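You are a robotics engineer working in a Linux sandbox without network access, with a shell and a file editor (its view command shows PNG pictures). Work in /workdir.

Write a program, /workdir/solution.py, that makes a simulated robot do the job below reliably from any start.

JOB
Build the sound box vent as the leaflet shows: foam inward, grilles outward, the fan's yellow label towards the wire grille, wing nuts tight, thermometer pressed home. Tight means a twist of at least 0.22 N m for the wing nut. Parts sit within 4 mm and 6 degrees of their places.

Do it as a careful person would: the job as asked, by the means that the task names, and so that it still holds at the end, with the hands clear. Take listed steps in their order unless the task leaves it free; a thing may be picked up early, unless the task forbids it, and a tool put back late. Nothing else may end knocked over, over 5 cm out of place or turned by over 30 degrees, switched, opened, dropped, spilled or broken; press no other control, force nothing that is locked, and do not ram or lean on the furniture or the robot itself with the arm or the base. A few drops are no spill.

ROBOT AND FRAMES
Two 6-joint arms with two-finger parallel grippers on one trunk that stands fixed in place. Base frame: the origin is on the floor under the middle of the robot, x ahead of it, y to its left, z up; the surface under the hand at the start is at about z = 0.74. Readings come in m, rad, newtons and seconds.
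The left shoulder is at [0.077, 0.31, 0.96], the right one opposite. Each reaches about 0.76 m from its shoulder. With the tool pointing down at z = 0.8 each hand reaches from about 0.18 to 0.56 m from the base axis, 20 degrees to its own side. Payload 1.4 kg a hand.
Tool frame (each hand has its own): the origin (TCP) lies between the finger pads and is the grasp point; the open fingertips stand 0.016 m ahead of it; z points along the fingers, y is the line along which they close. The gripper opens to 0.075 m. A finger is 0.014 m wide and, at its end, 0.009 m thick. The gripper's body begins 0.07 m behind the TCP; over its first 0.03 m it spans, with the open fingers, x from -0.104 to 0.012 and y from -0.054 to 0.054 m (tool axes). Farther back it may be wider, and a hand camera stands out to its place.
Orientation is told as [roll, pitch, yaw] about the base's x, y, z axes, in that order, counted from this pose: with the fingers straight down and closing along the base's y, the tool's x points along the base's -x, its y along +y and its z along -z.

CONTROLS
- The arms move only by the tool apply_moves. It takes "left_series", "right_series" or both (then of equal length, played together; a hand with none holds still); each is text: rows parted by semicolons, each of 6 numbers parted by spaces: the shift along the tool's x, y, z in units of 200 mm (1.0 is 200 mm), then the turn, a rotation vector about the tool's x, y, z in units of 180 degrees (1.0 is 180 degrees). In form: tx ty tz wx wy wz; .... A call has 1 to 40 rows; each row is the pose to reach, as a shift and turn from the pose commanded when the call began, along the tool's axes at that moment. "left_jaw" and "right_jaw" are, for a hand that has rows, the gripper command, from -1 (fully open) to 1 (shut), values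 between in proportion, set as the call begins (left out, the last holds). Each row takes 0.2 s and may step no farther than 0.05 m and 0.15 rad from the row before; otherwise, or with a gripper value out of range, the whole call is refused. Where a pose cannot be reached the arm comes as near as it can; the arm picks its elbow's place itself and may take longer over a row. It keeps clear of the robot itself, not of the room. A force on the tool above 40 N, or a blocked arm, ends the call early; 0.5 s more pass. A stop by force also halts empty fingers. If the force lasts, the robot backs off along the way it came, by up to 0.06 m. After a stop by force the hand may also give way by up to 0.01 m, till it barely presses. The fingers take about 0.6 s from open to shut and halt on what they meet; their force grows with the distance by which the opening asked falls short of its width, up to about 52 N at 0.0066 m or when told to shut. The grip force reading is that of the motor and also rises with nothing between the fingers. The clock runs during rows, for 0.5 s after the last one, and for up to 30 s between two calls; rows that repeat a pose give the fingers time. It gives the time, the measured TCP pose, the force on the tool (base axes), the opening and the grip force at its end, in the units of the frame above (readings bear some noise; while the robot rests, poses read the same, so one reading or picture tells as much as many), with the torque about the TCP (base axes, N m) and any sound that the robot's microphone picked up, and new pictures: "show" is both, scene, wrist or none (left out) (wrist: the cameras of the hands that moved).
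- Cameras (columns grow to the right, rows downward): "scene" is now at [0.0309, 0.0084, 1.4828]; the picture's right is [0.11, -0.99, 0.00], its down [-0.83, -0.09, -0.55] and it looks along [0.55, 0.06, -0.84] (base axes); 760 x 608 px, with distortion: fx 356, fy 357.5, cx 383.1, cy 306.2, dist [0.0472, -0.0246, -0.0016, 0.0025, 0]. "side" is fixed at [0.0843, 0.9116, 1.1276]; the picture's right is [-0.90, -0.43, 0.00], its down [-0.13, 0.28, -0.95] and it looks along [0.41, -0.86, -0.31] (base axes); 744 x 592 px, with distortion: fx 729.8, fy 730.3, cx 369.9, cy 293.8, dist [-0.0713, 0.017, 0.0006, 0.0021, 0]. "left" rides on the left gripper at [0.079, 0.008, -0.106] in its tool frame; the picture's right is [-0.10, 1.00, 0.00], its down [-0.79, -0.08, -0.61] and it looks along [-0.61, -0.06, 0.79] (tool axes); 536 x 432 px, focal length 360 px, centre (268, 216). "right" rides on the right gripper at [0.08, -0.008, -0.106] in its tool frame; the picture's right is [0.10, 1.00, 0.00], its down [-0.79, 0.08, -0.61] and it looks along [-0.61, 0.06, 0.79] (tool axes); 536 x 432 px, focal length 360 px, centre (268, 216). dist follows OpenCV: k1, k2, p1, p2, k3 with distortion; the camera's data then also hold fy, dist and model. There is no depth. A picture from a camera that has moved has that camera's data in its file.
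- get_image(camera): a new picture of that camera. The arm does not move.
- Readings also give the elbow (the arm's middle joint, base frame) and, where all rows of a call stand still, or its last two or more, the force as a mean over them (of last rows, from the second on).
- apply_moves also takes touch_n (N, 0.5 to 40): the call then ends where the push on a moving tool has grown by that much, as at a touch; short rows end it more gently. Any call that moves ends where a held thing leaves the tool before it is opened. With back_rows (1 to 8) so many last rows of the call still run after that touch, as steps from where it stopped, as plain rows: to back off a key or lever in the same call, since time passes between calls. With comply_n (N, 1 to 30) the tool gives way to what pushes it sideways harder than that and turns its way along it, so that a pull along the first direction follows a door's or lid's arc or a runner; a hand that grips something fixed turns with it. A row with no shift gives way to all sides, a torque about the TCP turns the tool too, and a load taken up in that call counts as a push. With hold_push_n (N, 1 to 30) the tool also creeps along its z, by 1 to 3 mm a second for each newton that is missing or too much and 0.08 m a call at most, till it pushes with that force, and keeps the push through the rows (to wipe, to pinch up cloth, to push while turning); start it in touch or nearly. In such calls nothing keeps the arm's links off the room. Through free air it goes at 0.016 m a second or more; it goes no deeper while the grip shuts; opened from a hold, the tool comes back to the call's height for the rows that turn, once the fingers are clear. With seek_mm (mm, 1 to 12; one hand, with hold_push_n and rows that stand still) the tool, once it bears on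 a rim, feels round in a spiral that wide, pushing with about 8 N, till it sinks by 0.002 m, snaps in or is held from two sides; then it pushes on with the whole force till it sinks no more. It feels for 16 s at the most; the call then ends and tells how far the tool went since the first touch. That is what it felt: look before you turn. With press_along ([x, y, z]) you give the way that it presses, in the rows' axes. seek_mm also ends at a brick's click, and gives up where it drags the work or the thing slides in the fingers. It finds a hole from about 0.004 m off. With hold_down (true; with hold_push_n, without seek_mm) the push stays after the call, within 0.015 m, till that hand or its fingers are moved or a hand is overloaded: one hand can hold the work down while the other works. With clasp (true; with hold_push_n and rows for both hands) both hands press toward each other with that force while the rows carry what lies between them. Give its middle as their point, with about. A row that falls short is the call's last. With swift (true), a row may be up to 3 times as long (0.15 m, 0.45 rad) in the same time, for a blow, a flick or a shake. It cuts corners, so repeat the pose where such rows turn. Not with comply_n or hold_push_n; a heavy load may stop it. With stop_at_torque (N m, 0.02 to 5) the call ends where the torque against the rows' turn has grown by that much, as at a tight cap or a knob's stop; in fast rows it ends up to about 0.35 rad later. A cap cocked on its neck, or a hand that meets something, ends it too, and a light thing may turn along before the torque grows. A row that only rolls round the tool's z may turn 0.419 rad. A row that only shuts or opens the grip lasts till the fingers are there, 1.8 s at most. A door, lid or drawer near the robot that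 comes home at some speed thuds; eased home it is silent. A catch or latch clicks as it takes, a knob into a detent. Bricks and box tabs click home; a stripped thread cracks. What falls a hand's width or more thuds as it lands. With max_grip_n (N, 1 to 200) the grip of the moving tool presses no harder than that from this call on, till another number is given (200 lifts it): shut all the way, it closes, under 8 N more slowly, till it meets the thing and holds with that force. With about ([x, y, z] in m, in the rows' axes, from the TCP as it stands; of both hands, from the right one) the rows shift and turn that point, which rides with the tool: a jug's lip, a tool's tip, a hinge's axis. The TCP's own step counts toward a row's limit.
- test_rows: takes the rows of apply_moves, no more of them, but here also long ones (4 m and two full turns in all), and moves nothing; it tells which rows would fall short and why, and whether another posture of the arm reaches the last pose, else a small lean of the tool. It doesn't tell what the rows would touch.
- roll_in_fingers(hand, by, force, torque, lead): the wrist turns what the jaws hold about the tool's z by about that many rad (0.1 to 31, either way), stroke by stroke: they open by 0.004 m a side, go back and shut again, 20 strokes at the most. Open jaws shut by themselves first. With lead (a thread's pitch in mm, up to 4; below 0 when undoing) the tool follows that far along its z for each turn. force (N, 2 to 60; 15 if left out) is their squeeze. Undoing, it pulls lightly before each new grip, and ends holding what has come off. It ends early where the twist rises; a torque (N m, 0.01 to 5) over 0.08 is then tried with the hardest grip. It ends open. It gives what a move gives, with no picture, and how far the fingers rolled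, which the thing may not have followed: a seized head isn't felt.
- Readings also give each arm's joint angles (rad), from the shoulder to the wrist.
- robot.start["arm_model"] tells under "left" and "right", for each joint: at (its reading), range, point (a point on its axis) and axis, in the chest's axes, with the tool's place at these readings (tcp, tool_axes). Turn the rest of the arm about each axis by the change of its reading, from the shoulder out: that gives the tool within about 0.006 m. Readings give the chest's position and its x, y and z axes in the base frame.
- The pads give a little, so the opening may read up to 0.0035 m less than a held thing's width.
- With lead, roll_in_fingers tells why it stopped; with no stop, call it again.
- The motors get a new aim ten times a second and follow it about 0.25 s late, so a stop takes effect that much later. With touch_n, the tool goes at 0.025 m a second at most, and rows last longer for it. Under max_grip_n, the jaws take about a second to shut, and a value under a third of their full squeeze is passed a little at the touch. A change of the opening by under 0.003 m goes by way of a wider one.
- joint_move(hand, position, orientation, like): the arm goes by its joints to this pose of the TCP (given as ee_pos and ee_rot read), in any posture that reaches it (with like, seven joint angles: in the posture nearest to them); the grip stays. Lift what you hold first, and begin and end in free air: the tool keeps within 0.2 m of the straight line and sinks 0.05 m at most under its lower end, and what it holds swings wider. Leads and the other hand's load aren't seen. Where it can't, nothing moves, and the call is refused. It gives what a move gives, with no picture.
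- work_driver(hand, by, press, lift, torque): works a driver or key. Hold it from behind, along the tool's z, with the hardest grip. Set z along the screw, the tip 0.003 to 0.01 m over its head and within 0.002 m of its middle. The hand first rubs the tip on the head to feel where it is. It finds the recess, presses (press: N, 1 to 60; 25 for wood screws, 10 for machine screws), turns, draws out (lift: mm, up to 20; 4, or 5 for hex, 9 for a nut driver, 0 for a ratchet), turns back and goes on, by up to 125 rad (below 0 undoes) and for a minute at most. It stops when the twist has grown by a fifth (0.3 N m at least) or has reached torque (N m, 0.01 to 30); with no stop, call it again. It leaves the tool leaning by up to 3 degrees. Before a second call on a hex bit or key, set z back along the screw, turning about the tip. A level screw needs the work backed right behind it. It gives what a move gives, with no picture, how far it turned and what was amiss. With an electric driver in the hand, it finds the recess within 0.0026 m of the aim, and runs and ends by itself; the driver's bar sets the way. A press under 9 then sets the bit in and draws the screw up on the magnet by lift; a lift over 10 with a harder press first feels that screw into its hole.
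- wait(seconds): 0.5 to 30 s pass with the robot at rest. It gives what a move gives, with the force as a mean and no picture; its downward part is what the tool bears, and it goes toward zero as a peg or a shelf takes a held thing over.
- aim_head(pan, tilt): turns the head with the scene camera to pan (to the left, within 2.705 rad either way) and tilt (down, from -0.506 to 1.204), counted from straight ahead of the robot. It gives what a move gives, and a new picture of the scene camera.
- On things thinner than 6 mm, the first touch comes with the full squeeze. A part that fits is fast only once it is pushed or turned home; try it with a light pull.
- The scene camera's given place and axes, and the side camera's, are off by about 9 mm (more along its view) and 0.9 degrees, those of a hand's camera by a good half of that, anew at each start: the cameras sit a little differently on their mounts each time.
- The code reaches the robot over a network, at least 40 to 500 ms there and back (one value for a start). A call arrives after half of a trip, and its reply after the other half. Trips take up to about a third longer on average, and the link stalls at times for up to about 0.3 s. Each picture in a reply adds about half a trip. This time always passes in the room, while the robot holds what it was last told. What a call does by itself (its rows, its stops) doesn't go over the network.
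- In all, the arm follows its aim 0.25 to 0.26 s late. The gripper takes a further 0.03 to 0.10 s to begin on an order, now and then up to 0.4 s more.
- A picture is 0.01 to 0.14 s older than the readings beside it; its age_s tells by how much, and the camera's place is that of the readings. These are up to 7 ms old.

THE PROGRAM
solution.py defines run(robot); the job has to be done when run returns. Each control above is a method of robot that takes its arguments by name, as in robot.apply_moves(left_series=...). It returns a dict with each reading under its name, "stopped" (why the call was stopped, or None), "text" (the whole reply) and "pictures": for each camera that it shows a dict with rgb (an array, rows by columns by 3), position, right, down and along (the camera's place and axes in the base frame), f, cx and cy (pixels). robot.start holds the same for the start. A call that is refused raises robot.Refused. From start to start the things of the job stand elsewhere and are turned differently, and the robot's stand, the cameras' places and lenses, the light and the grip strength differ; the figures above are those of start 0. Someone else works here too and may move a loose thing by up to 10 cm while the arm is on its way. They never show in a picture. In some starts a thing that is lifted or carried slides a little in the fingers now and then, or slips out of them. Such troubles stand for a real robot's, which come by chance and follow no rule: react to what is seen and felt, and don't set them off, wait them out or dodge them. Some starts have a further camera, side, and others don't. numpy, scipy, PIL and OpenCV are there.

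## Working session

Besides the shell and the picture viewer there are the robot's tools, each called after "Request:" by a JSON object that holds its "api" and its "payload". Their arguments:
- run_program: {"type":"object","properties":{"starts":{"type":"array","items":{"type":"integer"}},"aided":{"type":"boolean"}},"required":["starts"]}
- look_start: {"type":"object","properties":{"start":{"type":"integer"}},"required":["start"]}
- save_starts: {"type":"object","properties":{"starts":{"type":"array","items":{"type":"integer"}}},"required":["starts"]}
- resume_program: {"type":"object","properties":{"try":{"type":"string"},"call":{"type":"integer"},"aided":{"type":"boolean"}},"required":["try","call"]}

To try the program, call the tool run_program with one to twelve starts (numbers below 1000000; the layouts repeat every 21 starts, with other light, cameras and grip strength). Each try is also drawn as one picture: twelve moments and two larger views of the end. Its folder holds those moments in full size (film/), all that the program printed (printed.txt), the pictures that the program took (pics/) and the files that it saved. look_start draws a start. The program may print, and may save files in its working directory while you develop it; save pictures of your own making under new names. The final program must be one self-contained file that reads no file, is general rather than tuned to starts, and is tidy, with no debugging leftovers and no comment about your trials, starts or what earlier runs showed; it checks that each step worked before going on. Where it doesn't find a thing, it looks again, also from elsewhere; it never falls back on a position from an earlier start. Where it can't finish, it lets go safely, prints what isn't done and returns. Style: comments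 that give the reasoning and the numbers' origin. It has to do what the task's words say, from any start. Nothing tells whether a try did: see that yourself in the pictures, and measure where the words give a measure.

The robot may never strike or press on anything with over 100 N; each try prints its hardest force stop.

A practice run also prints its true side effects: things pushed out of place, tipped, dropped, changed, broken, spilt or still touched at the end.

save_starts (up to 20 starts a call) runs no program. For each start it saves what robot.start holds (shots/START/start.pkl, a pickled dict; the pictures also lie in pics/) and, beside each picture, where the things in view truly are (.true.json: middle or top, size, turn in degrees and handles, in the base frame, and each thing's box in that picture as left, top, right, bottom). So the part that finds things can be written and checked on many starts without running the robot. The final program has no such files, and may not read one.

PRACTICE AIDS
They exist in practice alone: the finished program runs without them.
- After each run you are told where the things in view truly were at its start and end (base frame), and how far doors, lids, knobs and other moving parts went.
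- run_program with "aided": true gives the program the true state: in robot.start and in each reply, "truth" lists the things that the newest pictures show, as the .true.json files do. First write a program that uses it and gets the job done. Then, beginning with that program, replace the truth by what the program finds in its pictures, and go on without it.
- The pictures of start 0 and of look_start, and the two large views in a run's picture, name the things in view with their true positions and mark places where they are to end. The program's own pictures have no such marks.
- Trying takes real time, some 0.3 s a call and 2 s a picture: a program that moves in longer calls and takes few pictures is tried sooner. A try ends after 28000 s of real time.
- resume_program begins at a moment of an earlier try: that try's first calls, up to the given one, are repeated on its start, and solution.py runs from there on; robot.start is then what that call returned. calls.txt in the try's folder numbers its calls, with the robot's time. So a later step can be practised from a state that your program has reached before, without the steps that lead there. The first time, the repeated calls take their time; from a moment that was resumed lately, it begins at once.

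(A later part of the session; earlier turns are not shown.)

```bash
cd /workdir; ls; wc -l dev/k*.py dev/xlog.py; ls runs | tail -5; cat tmp/sl.sh
```

```text
dev
mk.sh
mockall.sh
pics
runs
shots
solution.py
start0
tmp
   140 dev/k0.py
   519 dev/k1.py
    61 dev/k2.py
   268 dev/k3.py
   278 dev/k4.py
   258 dev/k5.py
   663 dev/k6.py
   291 dev/k7.py
    78 dev/xlog.py
  2556 total
027_start159
028_start174
028_start180
029_start199
029_start201
#!/bin/bash
# sl.sh run from to [grep -v pattern]
awk "/== step $2 /{f=1} /== step $3 /{f=0} f" /workdir/runs/$1/out.txt | sed 's/) ([-0-9. e]*)/)/' | tr '\n' '~' | sed 's/~      @/ @/g' | tr '~' '\n' | sed 's/^ *//' | grep -v "${4:-zzzz}" | cut -c1-${W:-130}
```

```bash
cd /workdir; cat dev/k6.py
```

```text
# ---------------------------------------------------------------------------------------------
# Looking, picking and putting.

# The middle of what a hand's camera sees below its fingertips, as a direction in the tool's axes.
GAZE = np.array([-0.41, 0, 0.91])
# How a thing may sit in the fingers, in the tool's axes: the pads fix all but a slide and a turn on them.
SLIDE = np.array([1 * MM, 0.15 * MM, 1 * MM, 0.3 * DEG, 1.5 * DEG, 0.3 * DEG])
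# Half the length of the part of a panel that goes into its slot.
HALF_TAB = dict(baffle=0.018, filter=0.018, louvre=0.018, grille=0.018, fan=0.04, wall=0.06)
TRIES = 7


def park_pose(hand):
    return tool_pose([0.25, 0.48 * SIDE[hand], 1.02], -0.1, 0.5 * SIDE[hand])


class Hands:
    def __init__(self, robot):
        self.rig = Rig(robot)
        self.room, self.world, self.arms = Room(self.rig), self.rig.world, self.rig.arms
        self.troubles, self.pinning = 0, None

    def other(self, arm):
        return next(a for a in self.arms.values() if a is not arm)

    def drive(self, arm, goal):
        arm.follow(arm.route(goal, self.room.obstacles([arm.held], self.other(arm))), jaw=arm.jaw)

    def park(self, arm):
        goal = ik(arm.name, park_pose(arm.name))[0]
        if np.abs(arm.q - goal).max() > 0.1 and arm is not self.pinning:
            self.drive(arm, goal)

    def travel(self, arm, T):
        self.park(self.other(arm))
        goal, room = arm.solve(T)
        if room < -0.03:
            raise Trouble("out of reach")
        self.drive(arm, goal)

    def view(self, arm, point, distance, along=-Z, variety=0.0):
        """Bring an empty hand's camera about that far from a point, looking as nearly as it can along a direction."""
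        other, random, count = self.other(arm), self.world.random, 2000
        if not other.held:
            self.park(other)
        far = distance * np.where(np.arange(count) % 3, random.uniform(0.7, 1.3, count), random.uniform(1.3, 2.2, count))
        R = tool_pose(np.zeros(3), random.uniform(-45, 25, count) * DEG, random.uniform(-180, 180, count) * DEG)[:, :3, :3]
        eye = point - R @ GAZE * far[:, None]
        q, room = arm.solve(pose(eye - R @ arm.camera.read[:3, 3], R))
        cost = 2 * np.abs(far / distance - 1) - 2 * R @ GAZE @ unit(along) + 0.3 * np.linalg.norm((q - arm.q) * LEVER, axis=1)
        cost += 0.1 * np.abs(q[:, 5]) + variety * random.normal(size=count)
        ok = np.flatnonzero(room > 0.05)
        ok = ok[np.argsort(cost[ok])][:400]
        own = arm.links + arm.fingers + [arm.hand, arm.camera]
        for k in ok[clearance(arm.boxes(q[ok], OPENING), self.room.obstacles(arm=other)) > 0.03]:
            if self.world.cast(eye[k], (point - eye[k])[None], own)[0][0] > 1 - 0.05 / far[k]:
                arm.jaw = OPENING
                return self.drive(arm, q[k])
        raise Trouble("no view")

    def glance(self, arm, without=None):
        """Take a picture with a hand's camera, and correct the belief by its fingers and the things at rest."""
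        picture = self.rig.picture(arm.name)
        fingers = fit(self.world, picture, arm.fingers, 0.1, tries=12)
        T = arm.pose  # DEV
        things, saved = self.room.at_rest([without, arm.held, self.other(arm).held]), self.world.save()
        picture.share = fit(self.world, picture, things, 0.33, tries=150)
        if picture.share < 0.5:
            # The hand may be farther off than reckoned; a wider search counts only if it finds clearly more.
            first, least = self.world.save(), max(picture.share + 0.04, 0.38)
            self.world.restore(saved)
            arm.hand.loosen(2 * PLAY)
            share = fit(self.world, picture, things, least, tries=200)
            say("   loosened after", picture.share, share)
            if share > least:
                picture.share = share
            else:
                self.world.restore(first)
        say("   glance", arm.name, fingers, picture.share, gap(T, arm.pose)[:3] * 1e3, gap(T, arm.pose)[3:] / DEG)
        snap(self, picture)  # DEV
        return picture

    def confirm(self, picture, thing, node, sigma, level=False):
        """Match one thing anew, allowing its node that much change, or else four times as much. True if it is there."""
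        saved, before, results, mirrors = self.world.save(), thing.pose, [], CHROME in thing.shape.material
        for scale in (1, 4):
            node.loosen(scale * sigma, level)
            share = fit(self.world, picture, [thing], tries=32 * scale)
            _, seen, suited = likeness(picture, thing.shape, thing.pose[None], backdrop(self.world, picture, thing, thing.pose[None]))
            say("   confirm", thing.name, scale, share, seen[0], suited[0], gap(before, thing.pose)[:3] * 1e3, gap(before, thing.pose)[3:] / DEG)
            snap(self, picture, thing)  # DEV
            if share > 0.55 and suited[0] > 0.75:
                return True
            if share > 0.3 and suited[0] > 0.65 - 0.25 * (mirrors or share > 0.55):
                results.append((share + suited[0] - 0.02 * scale, self.world.save()))
            self.world.restore(saved)
        if results:
            self.world.restore(max(results, key=lambda result: result[0])[1])
        return bool(results)

    def sight(self, arm, thing):
        """Check that a thing is where it is believed to be."""
        picture = self.glance(arm, thing if thing.name not in ("floor", "lid") else None)
        sigma = spread(1, 0.3, 0.5, 1) if thing.parent else spread(3, 0.3, 0.3, 3)
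        if not self.confirm(picture, thing, thing, sigma, True):
            raise Trouble(f"the {thing.name} is not where it was")

    def sight_held(self, arm, eye=None):
        """Measure how the held thing sits in the fingers."""
        picture, thing = self.glance(eye or arm), arm.held
        if thing.name == "thermometer" and not arm.measured:
            # The pads do not square a disc: it may sit some 20 degrees off any way.
            sigma, T = spread(2, 2, 9, 9), thing.pose
            guesses = T @ pose(thing.shape.centre + 0.015 * Z) @ nudge(self.world.random.normal(size=(3000, 6)) * sigma * [1, 1, 1, 1.3, 1.3, 0])
            merit = hunt(self.world, picture, thing, guesses @ pose(-thing.shape.centre - 0.015 * Z), sigma / 2, 6)
            say("   in hand", merit, *self.world.note, gap(T, thing.pose)[:3] * 1e3, gap(T, thing.pose)[3:] / DEG)
            arm.grasp.put(arm.hand, np.eye(4), spread(1.5, 1.5, 3, 3))
            thing.hang(arm.grasp, np.zeros(6))
            arm.measured = True
        if not self.confirm(picture, thing, arm.grasp, SLIDE):
            raise Trouble(f"the {thing.name} does not show in the fingers")
        return picture

    def roomiest(self, arm, thing, width, tool):
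        """The opening that leaves the fingers most room, towards the thing and towards its neighbours."""
        if thing.name == "floor":
            return width + 0.009  # One finger goes into a slot.
        openings = np.minimum(width + np.array([0.01, 0.014, 0.019, 0.025]), OPENING)
        around = self.room.obstacles([thing])
        room = np.min([clearance(arm.boxes(arm.solve(up(np.full(4, h)) @ tool)[0], openings), around) for h in (0.008, 0.02)], 0)
        return openings[np.argmax(np.minimum(room + 0.004, (openings - width) / 2) - 0.01 * openings)]

    def take(self, arm, thing, grip, force=200):
        """Come down on a thing and close the fingers on it."""
        def aim(height):
            return up(height) @ skewed(thing, thing.pose @ grip.pose, grip.skew)

        height = rise(thing, thing.pose, aim(0))[0]
        arm.jaw = self.roomiest(arm, thing, opening_for(grip.width, grip.skew) - 0.014, aim(0))
        self.travel(arm, aim(height))
        before = thing.pose
        self.sight(arm, thing)
        if np.linalg.norm(gap(before, thing.pose)[:3]) > 0.006:
            arm.glide(aim(height))
            self.sight(arm, thing)
        arm.home_in(aim(height - 0.008), 0.002, tries=2)
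        arm.glide(aim(0.002))
        if np.linalg.norm(gap(arm.pose, aim(0))[:3]) > 0.011:
            raise Trouble(f"the hand is held up on its way to the {thing.name}")
        arm.home_in(aim(0), 0.0015, tries=2)
        if grip.skew:
            thing.put(None, aim(0) @ inv(grip.pose), np.zeros(6))
        self.close(arm, thing, grip, force)

    def close(self, arm, thing, grip, force=200):
        d = gap(grip.pose, inv(thing.pose) @ arm.pose)
        arm.set_jaw(0, max_grip_n=force)
        say("   width", arm.width, grip.width, "grip off", d[:3] * 1e3, d[3:] / DEG)
        # A disc on a panel's face, 3 mm thick, may or may not be between the pads; a handle stays aslant till it is lifted.
        if not -0.0055 < arm.width - grip.width < 0.003 + 0.02 * abs(grip.skew):
            raise Trouble(f"the fingers did not get the {thing.name}")
        # The pads square the thing up and centre it; its slide and turn on them stay as they were.
        self.touched(thing.parent)
        arm.grasp.put(arm.hand, np.eye(4), SLIDE + abs(grip.skew) * np.array([0.005, 0.002, 0.005, 0.15, 0.15, 0.15]))
        thing.put(arm.grasp, inv(grip.pose @ nudge(d * [1, 0, 1, 0, 1, 0])), np.zeros(6))
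        arm.held, arm.held_width, arm.measured = thing, min(arm.width, grip.width), False

    def touched(self, thing):
        """The board under a thing that was handled may have shifted a little."""
        if thing and thing.line[-1].name in BOARDS:
            thing.line[-1].loosen(spread(1, 0, 0, 0.3), True)

    def pick(self, arm, thing, grip):
        board = thing.parent
        self.take(arm, thing, grip)
        start = arm.pose
        arm.lift(hover(thing.shape, thing.pose, self.room.obstacles([thing])))
        if board and thing.name in SEATS:
            if (risen := arm.pose[2, 3] - start[2, 3]) < 0.015:
                arm.lift(0.022 - risen)
            say("   lifted", (arm.pose[2, 3] - start[2, 3]) * 1e3, arm.force)
            # A tab that is cocked in its slot takes the board up with it. Free, a wall reads up to 4.5 N, the others 3 N.
            if -arm.force[2] > 4.6 + 1.5 * (thing.name == "wall") + 0.5 * self.troubles:
                arm.glide(start, step=0.005, touching=True)
                self.let_go(arm, board, SEATED)
                board.loosen(spread(4, 0, 0, 2), True)
                raise Trouble(f"the {thing.name} jams in its slot")

    def let_go(self, arm, parent, sigma):
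        thing = arm.held
        arm.relax()
        arm.set_jaw(self.roomiest(arm, thing, arm.width, arm.pose))
        thing.hang(parent, sigma)
        self.touched(parent)
        arm.held = None
        arm.lift(rise(thing, thing.pose, arm.pose)[0])

    def lower(self, arm, seat, eye=None):
        """Carry the held thing over a seat and bring it home there; `eye` is the hand that watches."""
        thing, half = arm.held, HALF_TAB.get(arm.held.name, 0) * bool(seat.depth)
        # A tab goes in by one corner, the other 4.5 mm higher: then only its thickness has to meet the slot.
        side, cock, grip = 1, 0.00225 / (half or np.inf), inv(thing.pose) @ arm.pose
        if half:
            # It is the corner nearer to the fingers, and after trouble the other one, unless the joints' ends say otherwise.
            room = arm.solve(up(np.array([[0], [0.1]])) @ seat.pose @ pose(R=turn(1, np.array([cock, -cock]))) @ grip)[1].min(0)
            side = (1, -1)[np.argmax(np.minimum(room, 0.05) + (0.1 * grip[0, 3] + 1e-4) * (-1) ** self.troubles * np.array([1, -1]))]
        foot = thing.shape.corners[:, 2].min() * Z + side * half * X

        def tool(height, x=-0.003 * bool(half), y=0.0, lean=1):
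            """The tool's pose for the foot at that height. Beside neighbours the top also leans 3 degrees away from them."""
            R = turn(1, side * lean * cock) @ turn(0, -np.sign(seat.aside) * lean * 3 * DEG)
            return up(height) @ seat.pose @ pose(foot + [side * x, y, 0], R) @ pose(-foot) @ inv(thing.pose) @ arm.pose

        def miss(T):
            """How far the thing's foot is from where it would be with the tool at T."""
            return carry(thing.pose, foot) - carry(T @ inv(arm.pose) @ thing.pose, foot)

        def above():
            return (carry(thing.pose, foot) - carry(seat.pose, foot))[2]

        def press(*poses):
            arm.glide(*poses, step=0.003, touching=True)
            say("   down", above() * 1e3, gap(seat.pose, thing.pose)[:3] * 1e3, gap(seat.pose, thing.pose)[3:] / DEG, arm.force)

        height = hover(thing.shape, seat.pose, self.room.obstacles([thing]))
        way = [(h, seat.aside) for h in np.arange(height, seat.depth + 0.02, -0.03)]
        between_studs = thing.name == "wall" and seat.aside
        if between_studs:
            way = [(height, 0.002), (0.102, 0.002), (0.035, seat.aside)]
        self.travel(arm, tool(height, y=way[0][1] if way else 0, lean=0))
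        if self.sight_held(arm).share < 0.33 and seat.depth and not eye:
            raise Trouble("the place does not show")
        if eye:
            arm.glide(tool(height))
            self.view(eye, carry(seat.pose, foot) + [0, 0.13 * SIDE[eye.name] * (thing.name == "lid"), seat.depth], 0.27, [0, -SIDE[eye.name], -0.8])
            self.sight_held(arm, eye)
        for h, aside in way:
            if between_studs and h < 0.1:
                # The other panels stand 1.6 mm inside a wall and the studs 8 mm outside: once it is past
                # the studs' tops, it slides down along them, which also squares it.
                arm.glide(tool(0.102, y=-0.012, lean=0), tool(0.065, y=-0.012, lean=0), learn=False)
                h, aside = (h, aside) if above() < 0.074 else (0.065, -0.012)
            arm.home_in(tool(h, y=aside, lean=0), 0.002, carry(inv(arm.pose) @ thing.pose, foot), 1)
            if above() > h + 0.008:
                raise Trouble(f"the {thing.name} is held up on its way down")
            arm.home_in(tool(h, y=aside, lean=0), 0.003, carry(inv(arm.pose) @ thing.pose, foot), 1)
        if not seat.depth:
            arm.home_in(tool(0.007), 0.002, carry(inv(arm.pose) @ thing.pose, foot), 2)
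            # Down till the thing stays behind, which shows that it stands.
            for height in (-0.004, -0.008, -0.012, -0.016):
                press(tool(height))
                if above() > height + 0.003:
                    break
            return
        for attempt in range(4 if half else 7):
            # What the cameras tell is off by up to a millimetre, so later tries are strewn about it.
            x, y = self.world.random.normal(size=2) * 0.0007 * (attempt > 1) - [0.003 * bool(half), 0]
            arm.glide(tool(seat.depth + 0.008, x, y))
            if attempt % 2 or not attempt and height > seat.depth + 0.02:
                self.sight_held(arm, eye)
            # The joints keep their aim best once they all run downwards, so the aim is checked just above the rim.
            for again in range(3):
                if again:
                    arm.glide(tool(seat.depth + 0.008, x, y))
< truncated lines 267-459 >
...  self.hand_over(giver, taker, other_grip, air)
                holder = taker
            except Trouble as trouble:
                say("  TROUBLE", trouble, self.rig.robot.n)
                self.troubles += 1
                if self.troubles >= TRIES:
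                    raise
                with contextlib.suppress(Trouble):
                    self.recover()
                    if self.troubles % 2 == 0 or "place" in str(trouble):
                        self.review()
                holder, thing.sure = next((arm for arm in self.arms.values() if arm.held), None), False
        raise Trouble(f"the {thing.name} could not be put in its place")

    def rests(self, thing):
        """Places where a thing can be put down to be gripped anew: slots, where a panel stands safest, and level free spots."""
        room, kind, around = self.room, thing.name, self.room.obstacles([thing])
        if kind == "lid":
            # Only the rack, which is empty by now, has room for it.
            rack = room.things["rack"][0]
            seats = [Seat(rack, place(x, y, yaw)) for x in (-40, 0) for y in (50, 86) for yaw in range(0, 360, 10)]
            spares = clearance(boxes([(np.array([up(0.02) @ seat.pose for seat in seats]), thing.shape)]), around)
            return [seat for seat, spare in zip(seats, spares) if spare > 0.012]
        # The walls' slots run close by the baffles, so a panel comes down outside of them.
        seats = [Seat(board, T, TAB * MM - T[2, 3], 0.007 * np.sign(T[1, 3] * T[1, 1]) * (board.name == "floor" and abs(T[1, 3]) > 0.05))
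                 for board, T in (room.slots(kind) if kind in SEATS else [])]
        spares = clearance(boxes([(np.array([up(0.018) @ seat.pose for seat in seats]).reshape(-1, 4, 4), thing.shape)]), around)
        seats = [seat for seat, spare in zip(seats, spares) if spare > 0.004]
        spots = patch(np.array([0.42, 0]), 0.7, 0.025)
        far = np.min([np.linalg.norm(spots - arm_root(hand)[:2], axis=1) for hand in SIDE], 0)
        spots, far = (v[(far < 0.56) & room.on_table(spots, 0.06)] for v in (spots, far))
        levels = room.ground(spots, thing)
        on_floor = (np.abs(carry(inv(room.things["floor"][0].pose), np.insert(spots, 2, 0, axis=1))[:, :2]) < [0.17, 0.095]).all(1)
        # The closed box, which both hands reach, will do for the small parts that do not roll.
        on_floor &= kind not in ("buffer", "nut")
        ways = attitudes(kind, 0)
        ways = ways[:2] if kind == "thermometer" else ways if kind in SEATS and thing.pose[2, 2] < 0.5 else ways[:1]
        for way in ways:
            poses = sweep([way], spots, np.arange(0, 360, 360 if kind == "buffer" else 20) * DEG).reshape(len(spots), -1, 4, 4)
            poses[..., 2, 3] += levels[:, None]
            # All that it stands on must be level for 25 mm around, and nothing may stand within 25 mm of it.
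            corners = carry(way, thing.shape.corners)
            reach = np.linalg.norm(corners[corners[:, 2] < 0.005, :2], axis=1).max() + 0.025
            level = np.all([np.abs(room.ground(spots + reach * heading(a)[:2], thing) - levels) < 0.002 for a in range(0, 360, 45)], 0)
            free = clearance(boxes([(up(0.025) @ poses.reshape(-1, 4, 4), thing.shape)]), around).reshape(len(spots), -1) > 0.024
            free &= (level & ~on_floor)[:, None]
            # Spots 8 cm apart are enough to choose from: the roomy ones, at an easy reach.
            rank = 1 + free.mean(1) + 10 * clearance(boxes([(up(0.07) @ poses[:, 0], thing.shape)]), around, 0.07) - 4 * np.abs(far - 0.36)
            rank *= free.any(1)
            while rank.max() > 0:
                k = rank.argmax()
                seats += [Seat(room.table, inv(room.table.pose) @ T, cost=1.5) for T in poses[k, free[k]]]
                rank[np.linalg.norm(spots - spots[k], axis=1) < 0.08] = 0
        return seats

    def drag(self, thing, xs, ys, yaws, price, force=200):
        """Slide a board to the cheapest of these places that is free. False if there is no way."""
        start, around = thing.pose, self.room.obstacles([thing])
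        around = around[0][1:], around[1][1:]
        spare = min(0.008, clearance(boxes([(start[None], thing.shape)]), around)[0] - 0.001)
        x, y, yaw = (v.ravel() for v in np.meshgrid(xs, ys, yaws))
        places = flat_pose(x, y, start[2, 3], yaw_of(start) + wrap(yaw - yaw_of(start), math.pi))
        free = np.all([clearance(boxes([(start @ nudge(part * gap(start, places)), thing.shape)]), around) > spare for part in np.linspace(0, 1, 7)], 0)
        # With its middle 45 mm from the table's edge (33 mm from the drawn-in rim), no push on a slot or stud tips it.
        places = places[free & self.room.on_table(places[:, :3, 3], 0.033)]
        costs = price(places)
        goals = [Seat(self.room.table, inv(self.room.table.pose) @ places[k], cost=costs[k]) for k in np.argsort(costs)[:60]]
        say("  plan drag", start[:2, 3] * 1e3, spare, len(goals), [np.append(goal.pose[:2, 3] * 1e3, yaw_of(goal.pose) / DEG) for goal in goals[:1]])
        leg = goals and Planner(self.room, thing, dragging=True).leg(goals)
        if not leg:
            return False
        arm, grip, goal = leg
        self.take(arm, thing, grip, force)
        # If it slips from the fingers, it lies where it had got to, and that is looked at either way.
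        with contextlib.suppress(Trouble):
            for _ in range(2):
                arm.glide(goal.pose @ inv(thing.pose) @ arm.pose, learn=False)
        self.let_go(arm, None, np.zeros(6))
        thing.put(None, flat_pose(*thing.pose[:2, 3], start[2, 3], yaw_of(thing.pose)), spread(3, 0.3, 0.05, 2))
        self.view(arm, thing.pose[:3, 3], 0.3)
        self.sight(arm, thing)
        thing.sure = True
        tell(self, thing)  # DEV
        if not sits(thing, goal.pose, spread(15, 15, 5, 6)):
            raise Trouble(f"the {thing.name} did not follow the hand")
        return True

    def stroke(self, arm, thing, path, opening):
        """Come down beside or on a thing and move the fingers along a path, given in the thing's axes as it lies now."""
        height, arm.jaw = rise(thing, thing.pose, thing.pose @ path[0])[0], opening
        self.travel(arm, up(height) @ thing.pose @ path[0])
        self.sight(arm, thing)
        arm.home_in(up(height - 0.008) @ thing.pose @ path[0], 0.002, tries=2)
        arm.glide(thing.pose @ path[0], step=0.005, learn=False)
        arm.glide(*thing.pose @ path[1:], step=0.008, learn=False)
        say("   stroked", gap(thing.pose @ path[-1], arm.pose)[:3] * 1e3, arm.force)
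        arm.relax()
        arm.lift(height, learn=False)
        thing.put(None, pose(arm.pose[:3, 3] * [1, 1, 0] - (thing.pose @ path[0])[:3, 3] * [1, 1, 0]) @ thing.pose, np.zeros(6))
        thing.sure = False

    def rake(self, thing):
        """Pull a thing that cannot be gripped where it is to a roomier place within easy reach, with the shut fingers laid over its edge."""
        random, count, options = self.world.random, 6000, []
        around, centre = self.room.obstacles([thing]), middle(thing)
        corners = carry(thing.pose, thing.shape.corners[8:16] if thing.name == "lid" else thing.shape.corners)
        bearing, lean, over, length = random.uniform([-math.pi, 0, 0.008, 0.025], [math.pi, 70 * DEG, 0.025, 0.1], (count, 4)).T
        R = turn(2, bearing) @ turn(1, -lean) @ DOWN
        away, beneath = turn(2, bearing)[..., 0], R[..., 0]
        # The fingers' underside, some 5 mm from their middle, lies on the corner that stands out most against it.
        edge = corners[(corners @ (1e-3 * Z - beneath).T).argmax(0)]
        edge = centre * [1, 1, 0] + away * ((edge - centre) * away).sum(1)[:, None] + edge * Z
        tools = pose(edge - 0.005 * beneath + (over[:, None] - 0.0156) * R[..., 2],
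                     R @ turn(0, random.uniform(-0.5, 0.5, count)) @ turn(2, random.uniform(-math.pi, math.pi, count)))
        pulls = pose(-np.linspace(0, 1, 5)[:, None, None] * away * length[:, None])
        way = np.array([clearance(boxes([(up(0.004) @ pull @ thing.pose, thing.shape)]), around) for pull in pulls])
        ends = carry(pulls[-1], centre)
        free = (way.min(0) > np.minimum(way[0], 0.002) - 0.001) & self.room.on_table(ends, 0.05)
        roomy = clearance(boxes([(up(0.02) @ pulls[-1] @ thing.pose, thing.shape)]), (around[0][1:], around[1][1:]))
        for arm in self.arms.values():
            q, room = arm.solve(np.array([up(rise(thing, thing.pose, tools)) @ tools, *pulls[::2] @ tools]))
            awkward = np.abs(np.linalg.norm((ends - arm_root(arm.name))[:, :2], axis=1) - 0.38)
            # Fingers that reach deep and stand steep are least likely to slip over the edge.
            cost = np.where(free, strain(room.min(0)) + 30 * awkward - 40 * roomy - 100 * over * np.cos(lean) + lean, np.inf)
            ok = np.argsort(cost)[:min(800, np.isfinite(cost).sum())]
            if len(ok):
                spare = np.min([clearance(arm.boxes(joints[ok], 0.0), around, 0.02) for joints in q], 0)
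                clear = (spare > 0) & (clearance(arm.boxes(q[1, ok], 0.0), boxes([(thing.pose, thing.shape)])) > -0.005)
                options += [(cost[k] + 0.002 / (s + 0.001), arm, k) for k, s in zip(ok[clear], spare[clear])]
        if not options:
            raise Trouble(f"the {thing.name} cannot be reached")
        cost, arm, k = min(options, key=lambda option: option[0])
        say("  plan rake", thing.name, arm.name, len(options), cost, centre * 1e3, pulls[-1, k, :2, 3] * 1e3, tools[k, :3, 2], over[k] * 1e3)
        self.stroke(arm, thing, inv(thing.pose) @ up(np.array([-0.002, -0.004])) @ pulls[[0, -1], k] @ tools[k], 0.002)

    @contextlib.contextmanager
    def pinned(self, arm, board, point):
        """Meanwhile press on a board with the shut fingers, well away from a point, if the hand can reach it."""
        low, high = board.shape.corners[:8].min(0)[:2] + 0.012, board.shape.corners[:8].max(0)[:2] - 0.012
        x, y, yaw = self.world.random.uniform([*low, 0], [*high, 2 * math.pi], (600, 3)).T
        tools = board.pose @ flat_pose(x, y, 0, yaw) @ np.array([tip_pinch(Y, tilt, 0) for tilt in (-20, 0, 20)] * 200)
        q, room = arm.solve(up(np.array([[0.004], [0.03], [-0.015]])) @ tools)
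        spare = clearance(arm.boxes(q[1], 0.0), self.room.obstacles(), 0.025)
        spare = np.minimum(spare, 0.012 + clearance(arm.boxes(q[0], 0.0), self.room.obstacles(), 0.025))
        far = np.linalg.norm(tools[:, :3, 3] - point, axis=1)
        cost = np.where((spare > 0.012) & (far > 0.22), strain(room.min(0)) - 100 * spare - 5 * far, np.inf)
        if np.isfinite(cost.min()):
            grip, arm.jaw = inv(board.pose) @ tools[cost.argmin()], 0.002
            say("  plan pin", arm.name, grip[:3, 3] * 1e3, cost.min())
            self.travel(arm, up(0.04) @ board.pose @ grip)
            self.glance(arm)
            arm.home_in(up(0.015) @ board.pose @ grip, 0.003, tries=2)
            # 15 mm too deep presses with some 10 N.
            arm.glide(up(-0.015) @ board.pose @ grip, step=0.004, learn=False)
            self.pinning = arm
        try:
            yield
        finally:
            if self.pinning:
                self.pinning = None
                arm.relax()
                arm.lift(0.04, learn=False)

    def stand_up(self, thing):
        """Push a panel that lies flat against a board's side, and tilt it up there with a finger. False if there is no way."""
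        centre, corners, options = middle(thing), carry(thing.pose, thing.shape.corners), []
        if thing.name not in SEATS or abs(thing.pose[2, 1]) < 0.5 or corners[:, 2].min() > TABLE_Z + 0.008:
            return False
        thick, angles = np.ptp(thing.shape.corners[:, 1]), np.linspace(-math.pi / 8, math.pi / 2, 11).clip(0)
        high = max(0.6 * thick, 0.008)
        for board, quarter in itertools.product([self.room.things[kind][0] for kind in ("tray", "rack", "floor")], range(4)):
            # In this frame the thing lies at the origin, and the board's side is `far` ahead along x.
            frame = flat_pose(*centre[:2], TABLE_Z, yaw_of(board.pose) + quarter * math.pi / 2)
            side, own = carry(inv(frame) @ board.pose, board.shape.corners[:8]), carry(inv(frame), corners)
            far, axis = side[:, 0].min(), 2 * (abs(frame[:3, 0] @ thing.pose[:3, 2]) > abs(frame[:3, 0] @ thing.pose[:3, 0]))
            long = np.ptp(thing.shape.corners[:, axis])
            if not (0 < far < 0.2 and side[:, 1].min() < -0.015 and side[:, 1].max() > 0.015 and long < 0.1):
                continue
            around = self.room.obstacles([thing])
            slides = frame @ flat_pose(np.linspace(0, max(far - own[:, 0].max() - 0.005, 0), 8), 0, 0.004, 0) @ inv(frame) @ thing.pose
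            if clearance(boxes([(slides, thing.shape)]), self.room.obstacles([thing, board])).min() < 0:
                continue
            # A pad rides on its near edge while its far edge slides into the corner. Only friction lifts it, so the
            # pad aims into it by some 22 mm (8 N), and dwells before it rises.
            radii = long - self.world.random.uniform(0.02, 0.026) * (1 - 0.4 * angles)
            arc = [[far - thick / 2 * math.sin(a) - r * math.cos(a), 0, r * math.sin(a) + high * math.cos(a)] for r, a in zip(radii, angles)]
            points = np.array([[own[:, 0].min() - 0.008, 0, high], *arc])
            # The open hand leans so that its other finger stands over the thing.
            for arm, lean, aside, flip in itertools.product(self.arms.values(), (20, 28), range(-30, 31, 15), (1, -1)):
                T = pose(R=turn(0, aside * DEG)) @ pinch(np.zeros(3), flip * slant(lean + 90), slant(lean))
                path = frame @ pose(points - carry(T, np.array([0.002, -flip * OPENING / 2, 0.0156]))) @ T
                q, room = arm.solve(np.array([up(0.04) @ path[0], *path]))
                spare = clearance(arm.boxes(q, OPENING), (around[0][1:], around[1][1:])).min()
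                if spare > 0.002 and clearance(arm.boxes(q, OPENING), around).min() > 0:
                    # The tray's side is higher than the finger, so the push itself holds the thing down there.
                    cost = strain(room.min()) + 10 * far + 0.003 / spare + abs(aside) / 20 + lean / 20 + 8 * (board.name == "tray")
                    options.append((cost, board, arm, inv(thing.pose) @ path))
        cost, *best = min(options, key=lambda option: option[0], default=[np.inf])
        if np.isfinite(cost):
            board, arm, path = best
            say("  plan stand up", thing.name, arm.name, len(options), cost, (thing.pose @ path)[[0, -1], :3, 3] * 1e3, (thing.pose @ path[0])[:3, 2])
            with self.pinned(self.other(arm), board, centre):
                self.stroke(arm, thing, path, OPENING)
            board.loosen(spread(6, 0, 0, 2), True)
        return np.isfinite(cost)
```

```bash
cd /workdir; sed -n 265,461p dev/k6.py
```

```text
                if again:
                    arm.glide(tool(seat.depth + 0.008, x, y))
                arm.glide(T := tool(seat.depth + 0.003, x, y))
                say("   aim", miss(T) * 1e3, gap(T, arm.pose)[3:] / DEG)
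                if np.linalg.norm(miss(T)[:2]) + 0.16 * abs(gap(T, arm.pose)[5]) * (thing.name == "lid") < 0.0009 + 0.0008 * bool(half):
                    break
            low = seat.depth - 0.0055 - 0.001 * attempt * bool(half)
            press(tool(low, x, y))
            if half:
                # The wrist gives about 2 mm for each newton, so against friction a sweep of 9 mm moves the corner
                # by some 3 mm. It drops in, slides to the slot's end, and the rest of the tab follows.
                if above() > seat.depth - 0.0045:
                    press(*[tool(low, y=sweep) for sweep in (0.009, -0.009, 0)])
                # A joint that turns back may lift the hand by 5 mm, so the aim first goes well below where the corner is.
                low = min(low, above()) - 0.007 - 0.001 * attempt
                press(tool(low), tool(low, 0.013), tool(min(low, -0.003), 0.011, lean=0))
                press(tool(-0.004, 0, lean=0))
            else:
                if above() > seat.depth - 0.003:
                    # It bears on the rim, and is trailed round in a widening spiral.
                    press(*[tool(low, *(0.002 + a / 110000) * heading(a)[:2]) for a in range(0, 541, 60)], tool(low, x, y))
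                if above() < seat.depth - 0.003:
                    press(up(-0.004 - above()) @ arm.pose)
            self.touched(seat.parent)
            if above() < 0.0038 + 0.0015 * bool(half):
                return
            arm.relax()
            arm.lift(seat.depth + 0.006 - above(), learn=False)
        raise Trouble(f"the {thing.name} does not go home")

    def put(self, arm, seat):
        """Put the held thing in its seat, let go, and see that it is there."""
        thing = arm.held
        self.lower(arm, seat, self.other(arm) if thing.name in ("lid", "thermometer") and seat.depth else None)
        self.let_go(arm, seat.parent, SEATED)
        if seat.depth:
            thing.put(seat.parent, seat.T, spread(1, 2, 1, 1))
        else:
            thing.put(None, pose([*thing.pose[:2, 3], seat.pose[2, 3]], seat.pose[:3, :3]), np.zeros(6))
            thing.loosen(spread(2, 0.3, 0.3, 4), True)
        self.sight(arm, thing)
        say("   lies", gap(seat.pose, thing.pose)[:3] * 1e3, gap(seat.pose, thing.pose)[3:] / DEG)
        tell(self, thing)  # DEV
        if seat.depth:
            if not sits(thing, seat.pose, spread(4, 3.5 + 20 * (thing.name == "thermometer"), 6, 6)):
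                raise Trouble(f"the {thing.name} does not sit right")
            thing.put(seat.parent, seat.T, SEATED)
        thing.sure = True

    def hand_over(self, giver, taker, grip, air):
        thing = giver.held
        self.travel(giver, air @ inv(thing.pose) @ giver.pose)
        self.sight_held(giver)
        taker.jaw = opening_for(grip.width)
        self.drive(taker, taker.solve(thing.pose @ grip.pose @ up(-0.06))[0])
        for back in (0.03, 0.015):
            picture = self.glance(taker)
            share = fit(self.world, picture, giver.fingers + [thing], 0.3, tries=150)
            say("   met", share)
            snap(self, picture, thing)  # DEV
            if share < 0.3:
                raise Trouble("the hands do not find each other")
            taker.home_in(thing.pose @ grip.pose @ up(-back), 0.002, tries=2)
        taker.home_in(thing.pose @ grip.pose, 0.0012, tries=3)
        self.close(taker, thing, grip)
        giver.held = None
        giver.set_jaw(opening_for(giver.width))
        giver.glide(giver.pose @ up(-0.05))

    def overview(self):
        for arm in self.arms.values():
            self.park(arm)
        return self.rig.picture("scene")

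    def examine(self, thing, point, seats, attempt):
        """Look for a thing near a point from close by. A fair match has to show again in a second view."""
        earlier = thing.pose if thing.parent else None
        for look in range(3):
            arm = self.arms["left" if point[1] > 0 else "right"]
            # A standing panel is seen aslant, so that its face shows.
            face = thing.pose[:3, 1] * (thing.name in SEATS and abs(thing.pose[2, 1]) < 0.3)
            along = face * np.sign(face @ (point - arm_root(arm.name))) - Z
            self.view(arm, point, min(0.19 + thing.shape.radius, 0.32) + 0.05 * (attempt > 0 and not look), along, 0.15 * bool(attempt + look))
            picture, saved = self.glance(arm, thing), self.world.save()
            merit = self.room.find(picture, thing, point, seats, askew=attempt > 0)
            snap(self, picture, thing)  # DEV
            # Paper and worn paint have the dial's colours, but show under a third of its edges.
            edges = thing.share if merit and thing.name == "thermometer" else 1
            if merit < 0.4 or edges < 0.33:
                self.world.restore(saved)
                return False
            point = middle(thing)
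            plain = picture.inside(picture.project(point), 30) and self.room.read_marks(picture, thing)
            if plain and (merit > 1.5 and edges > 0.45 or earlier is not None and sits(thing, earlier, spread(8, 6, 15, 15))):
                tell(self, thing)  # DEV
                return True
            earlier = thing.pose
        return False

    def locate(self, thing, seats=()):
        """Find a thing anew: where it was last; else where the head thinks it sees it; else all over the table."""
        last, tried = middle(thing), []
        last[2] = max(last[2], TABLE_Z)
        spots = sorted((spot for spot in patch(last, 1.2, 0.2) if self.room.on_table(spot, -0.05) and spot[0] < 0.85 and abs(spot[1]) < 0.7),
                       key=lambda spot: np.linalg.norm(spot - last[:2]))
        points = [last, None, last, None, None] + [np.append(spot, TABLE_Z + 0.03) for spot in spots[1:]]
        for attempt, point in enumerate(points):
            if point is None:
                if self.room.find(self.overview(), thing, None, seats, tried) < 0.3:
                    continue
                point = middle(thing)
            with contextlib.suppress(Trouble):
                if self.examine(thing, point, seats, attempt):
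                    thing.sure = True
                    return
            tried.append(point)
            thing.put(None, NOWHERE, np.zeros(6))
        thing.put(None, NOWHERE @ pose(last), np.zeros(6))
        raise Trouble(f"the {thing.name} cannot be found")

    def review(self):
        """See with the head whether someone has moved a board."""
        picture = self.overview()
        for board in (self.room.things[kind][0] for kind in BOARDS):
            if not board.parent:
                saved, before = self.world.save(), board.pose
                merit = self.room.find(picture, board, middle(board))
                if merit < 0.8 or np.linalg.norm(middle(board) - carry(before, board.shape.centre)) < 0.015:
                    self.world.restore(saved)

    def recover(self):
        """After trouble: open a hand that has lost its load, and lift both hands clear. Returns the hand that still holds."""
        for arm in self.arms.values():
            if arm.held and arm.width < arm.held_width - 0.004:
                x, y = middle(arm.held)[:2]
                arm.held.put(None, flat_pose(x, y, self.room.ground(np.array([[x, y]]), arm.held)[0], yaw_of(arm.held.pose)), np.zeros(6))
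                arm.held = None
            if not arm.held and arm.jaw == 0:
                arm.set_jaw(opening_for(max(arm.width, 0.02)))
            if arm.pose[2, 3] < 0.93:
                arm.lift(0.04, learn=False)
        return next((arm for arm in self.arms.values() if arm.held), None)

    def give_up(self):
        """Put down whatever is held, on a free spot if there is a way, and draw both hands back."""
        with contextlib.suppress(Trouble):
            arm = self.recover()
            leg = arm and Planner(self.room, arm.held, arm).leg(self.rests(arm.held))
            if leg:
                self.put(arm, leg[2])
        for arm in self.arms.values():
            with contextlib.suppress(Trouble):
                if arm.held:
                    # Straight down until the hand stays behind, so that the thing does not fall.
                    for T in up(-np.arange(0.01, 0.3, 0.01)) @ arm.pose:
                        arm.glide(T, touching=True)
                        if arm.pose[2, 3] > T[2, 3] + 0.006:
                            break
                    self.let_go(arm, None, np.zeros(6))
            with contextlib.suppress(Trouble):
                self.park(arm)

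    def bring(self, thing, goals, finish=None):
        """Bring a thing to one of the goals, whatever regrips, searches and new tries that takes."""
        holder, self.troubles = None, 0
        for _ in range(2 * TRIES):
            try:
                if not holder and not thing.sure:
                    self.locate(thing, goals)
                    for seat in goals:
                        if thing.parent is seat.parent and np.allclose(thing.T, seat.T):
                            return seat
                planner = Planner(self.room, thing, holder, variety=min(self.troubles, 3))
                leg = planner.leg(goals, dearest=7) or (planner if holder or thing.parent else planner.widen()).leg(goals, self.rests(thing))
                if leg:
                    arm, grip, seat = leg
                    if not holder:
                        self.pick(arm, thing, grip)
                    if seat in goals:
                        (finish or self.put)(arm, seat)
                        return seat
                    self.put(arm, seat)
                    holder = None
                    continue
                meeting = planner.meeting(goals)
                if not meeting and (holder or thing.parent):
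                    raise Trouble("no way to bring the " + thing.name)
                if not meeting:
                    if not self.stand_up(thing):
                        self.rake(thing)
                    continue
                giver, grip, taker, other_grip, air = meeting
                if not holder:
                    self.pick(giver, thing, grip)
                self.hand_over(giver, taker, other_grip, air)
                holder = taker
            except Trouble as trouble:
```

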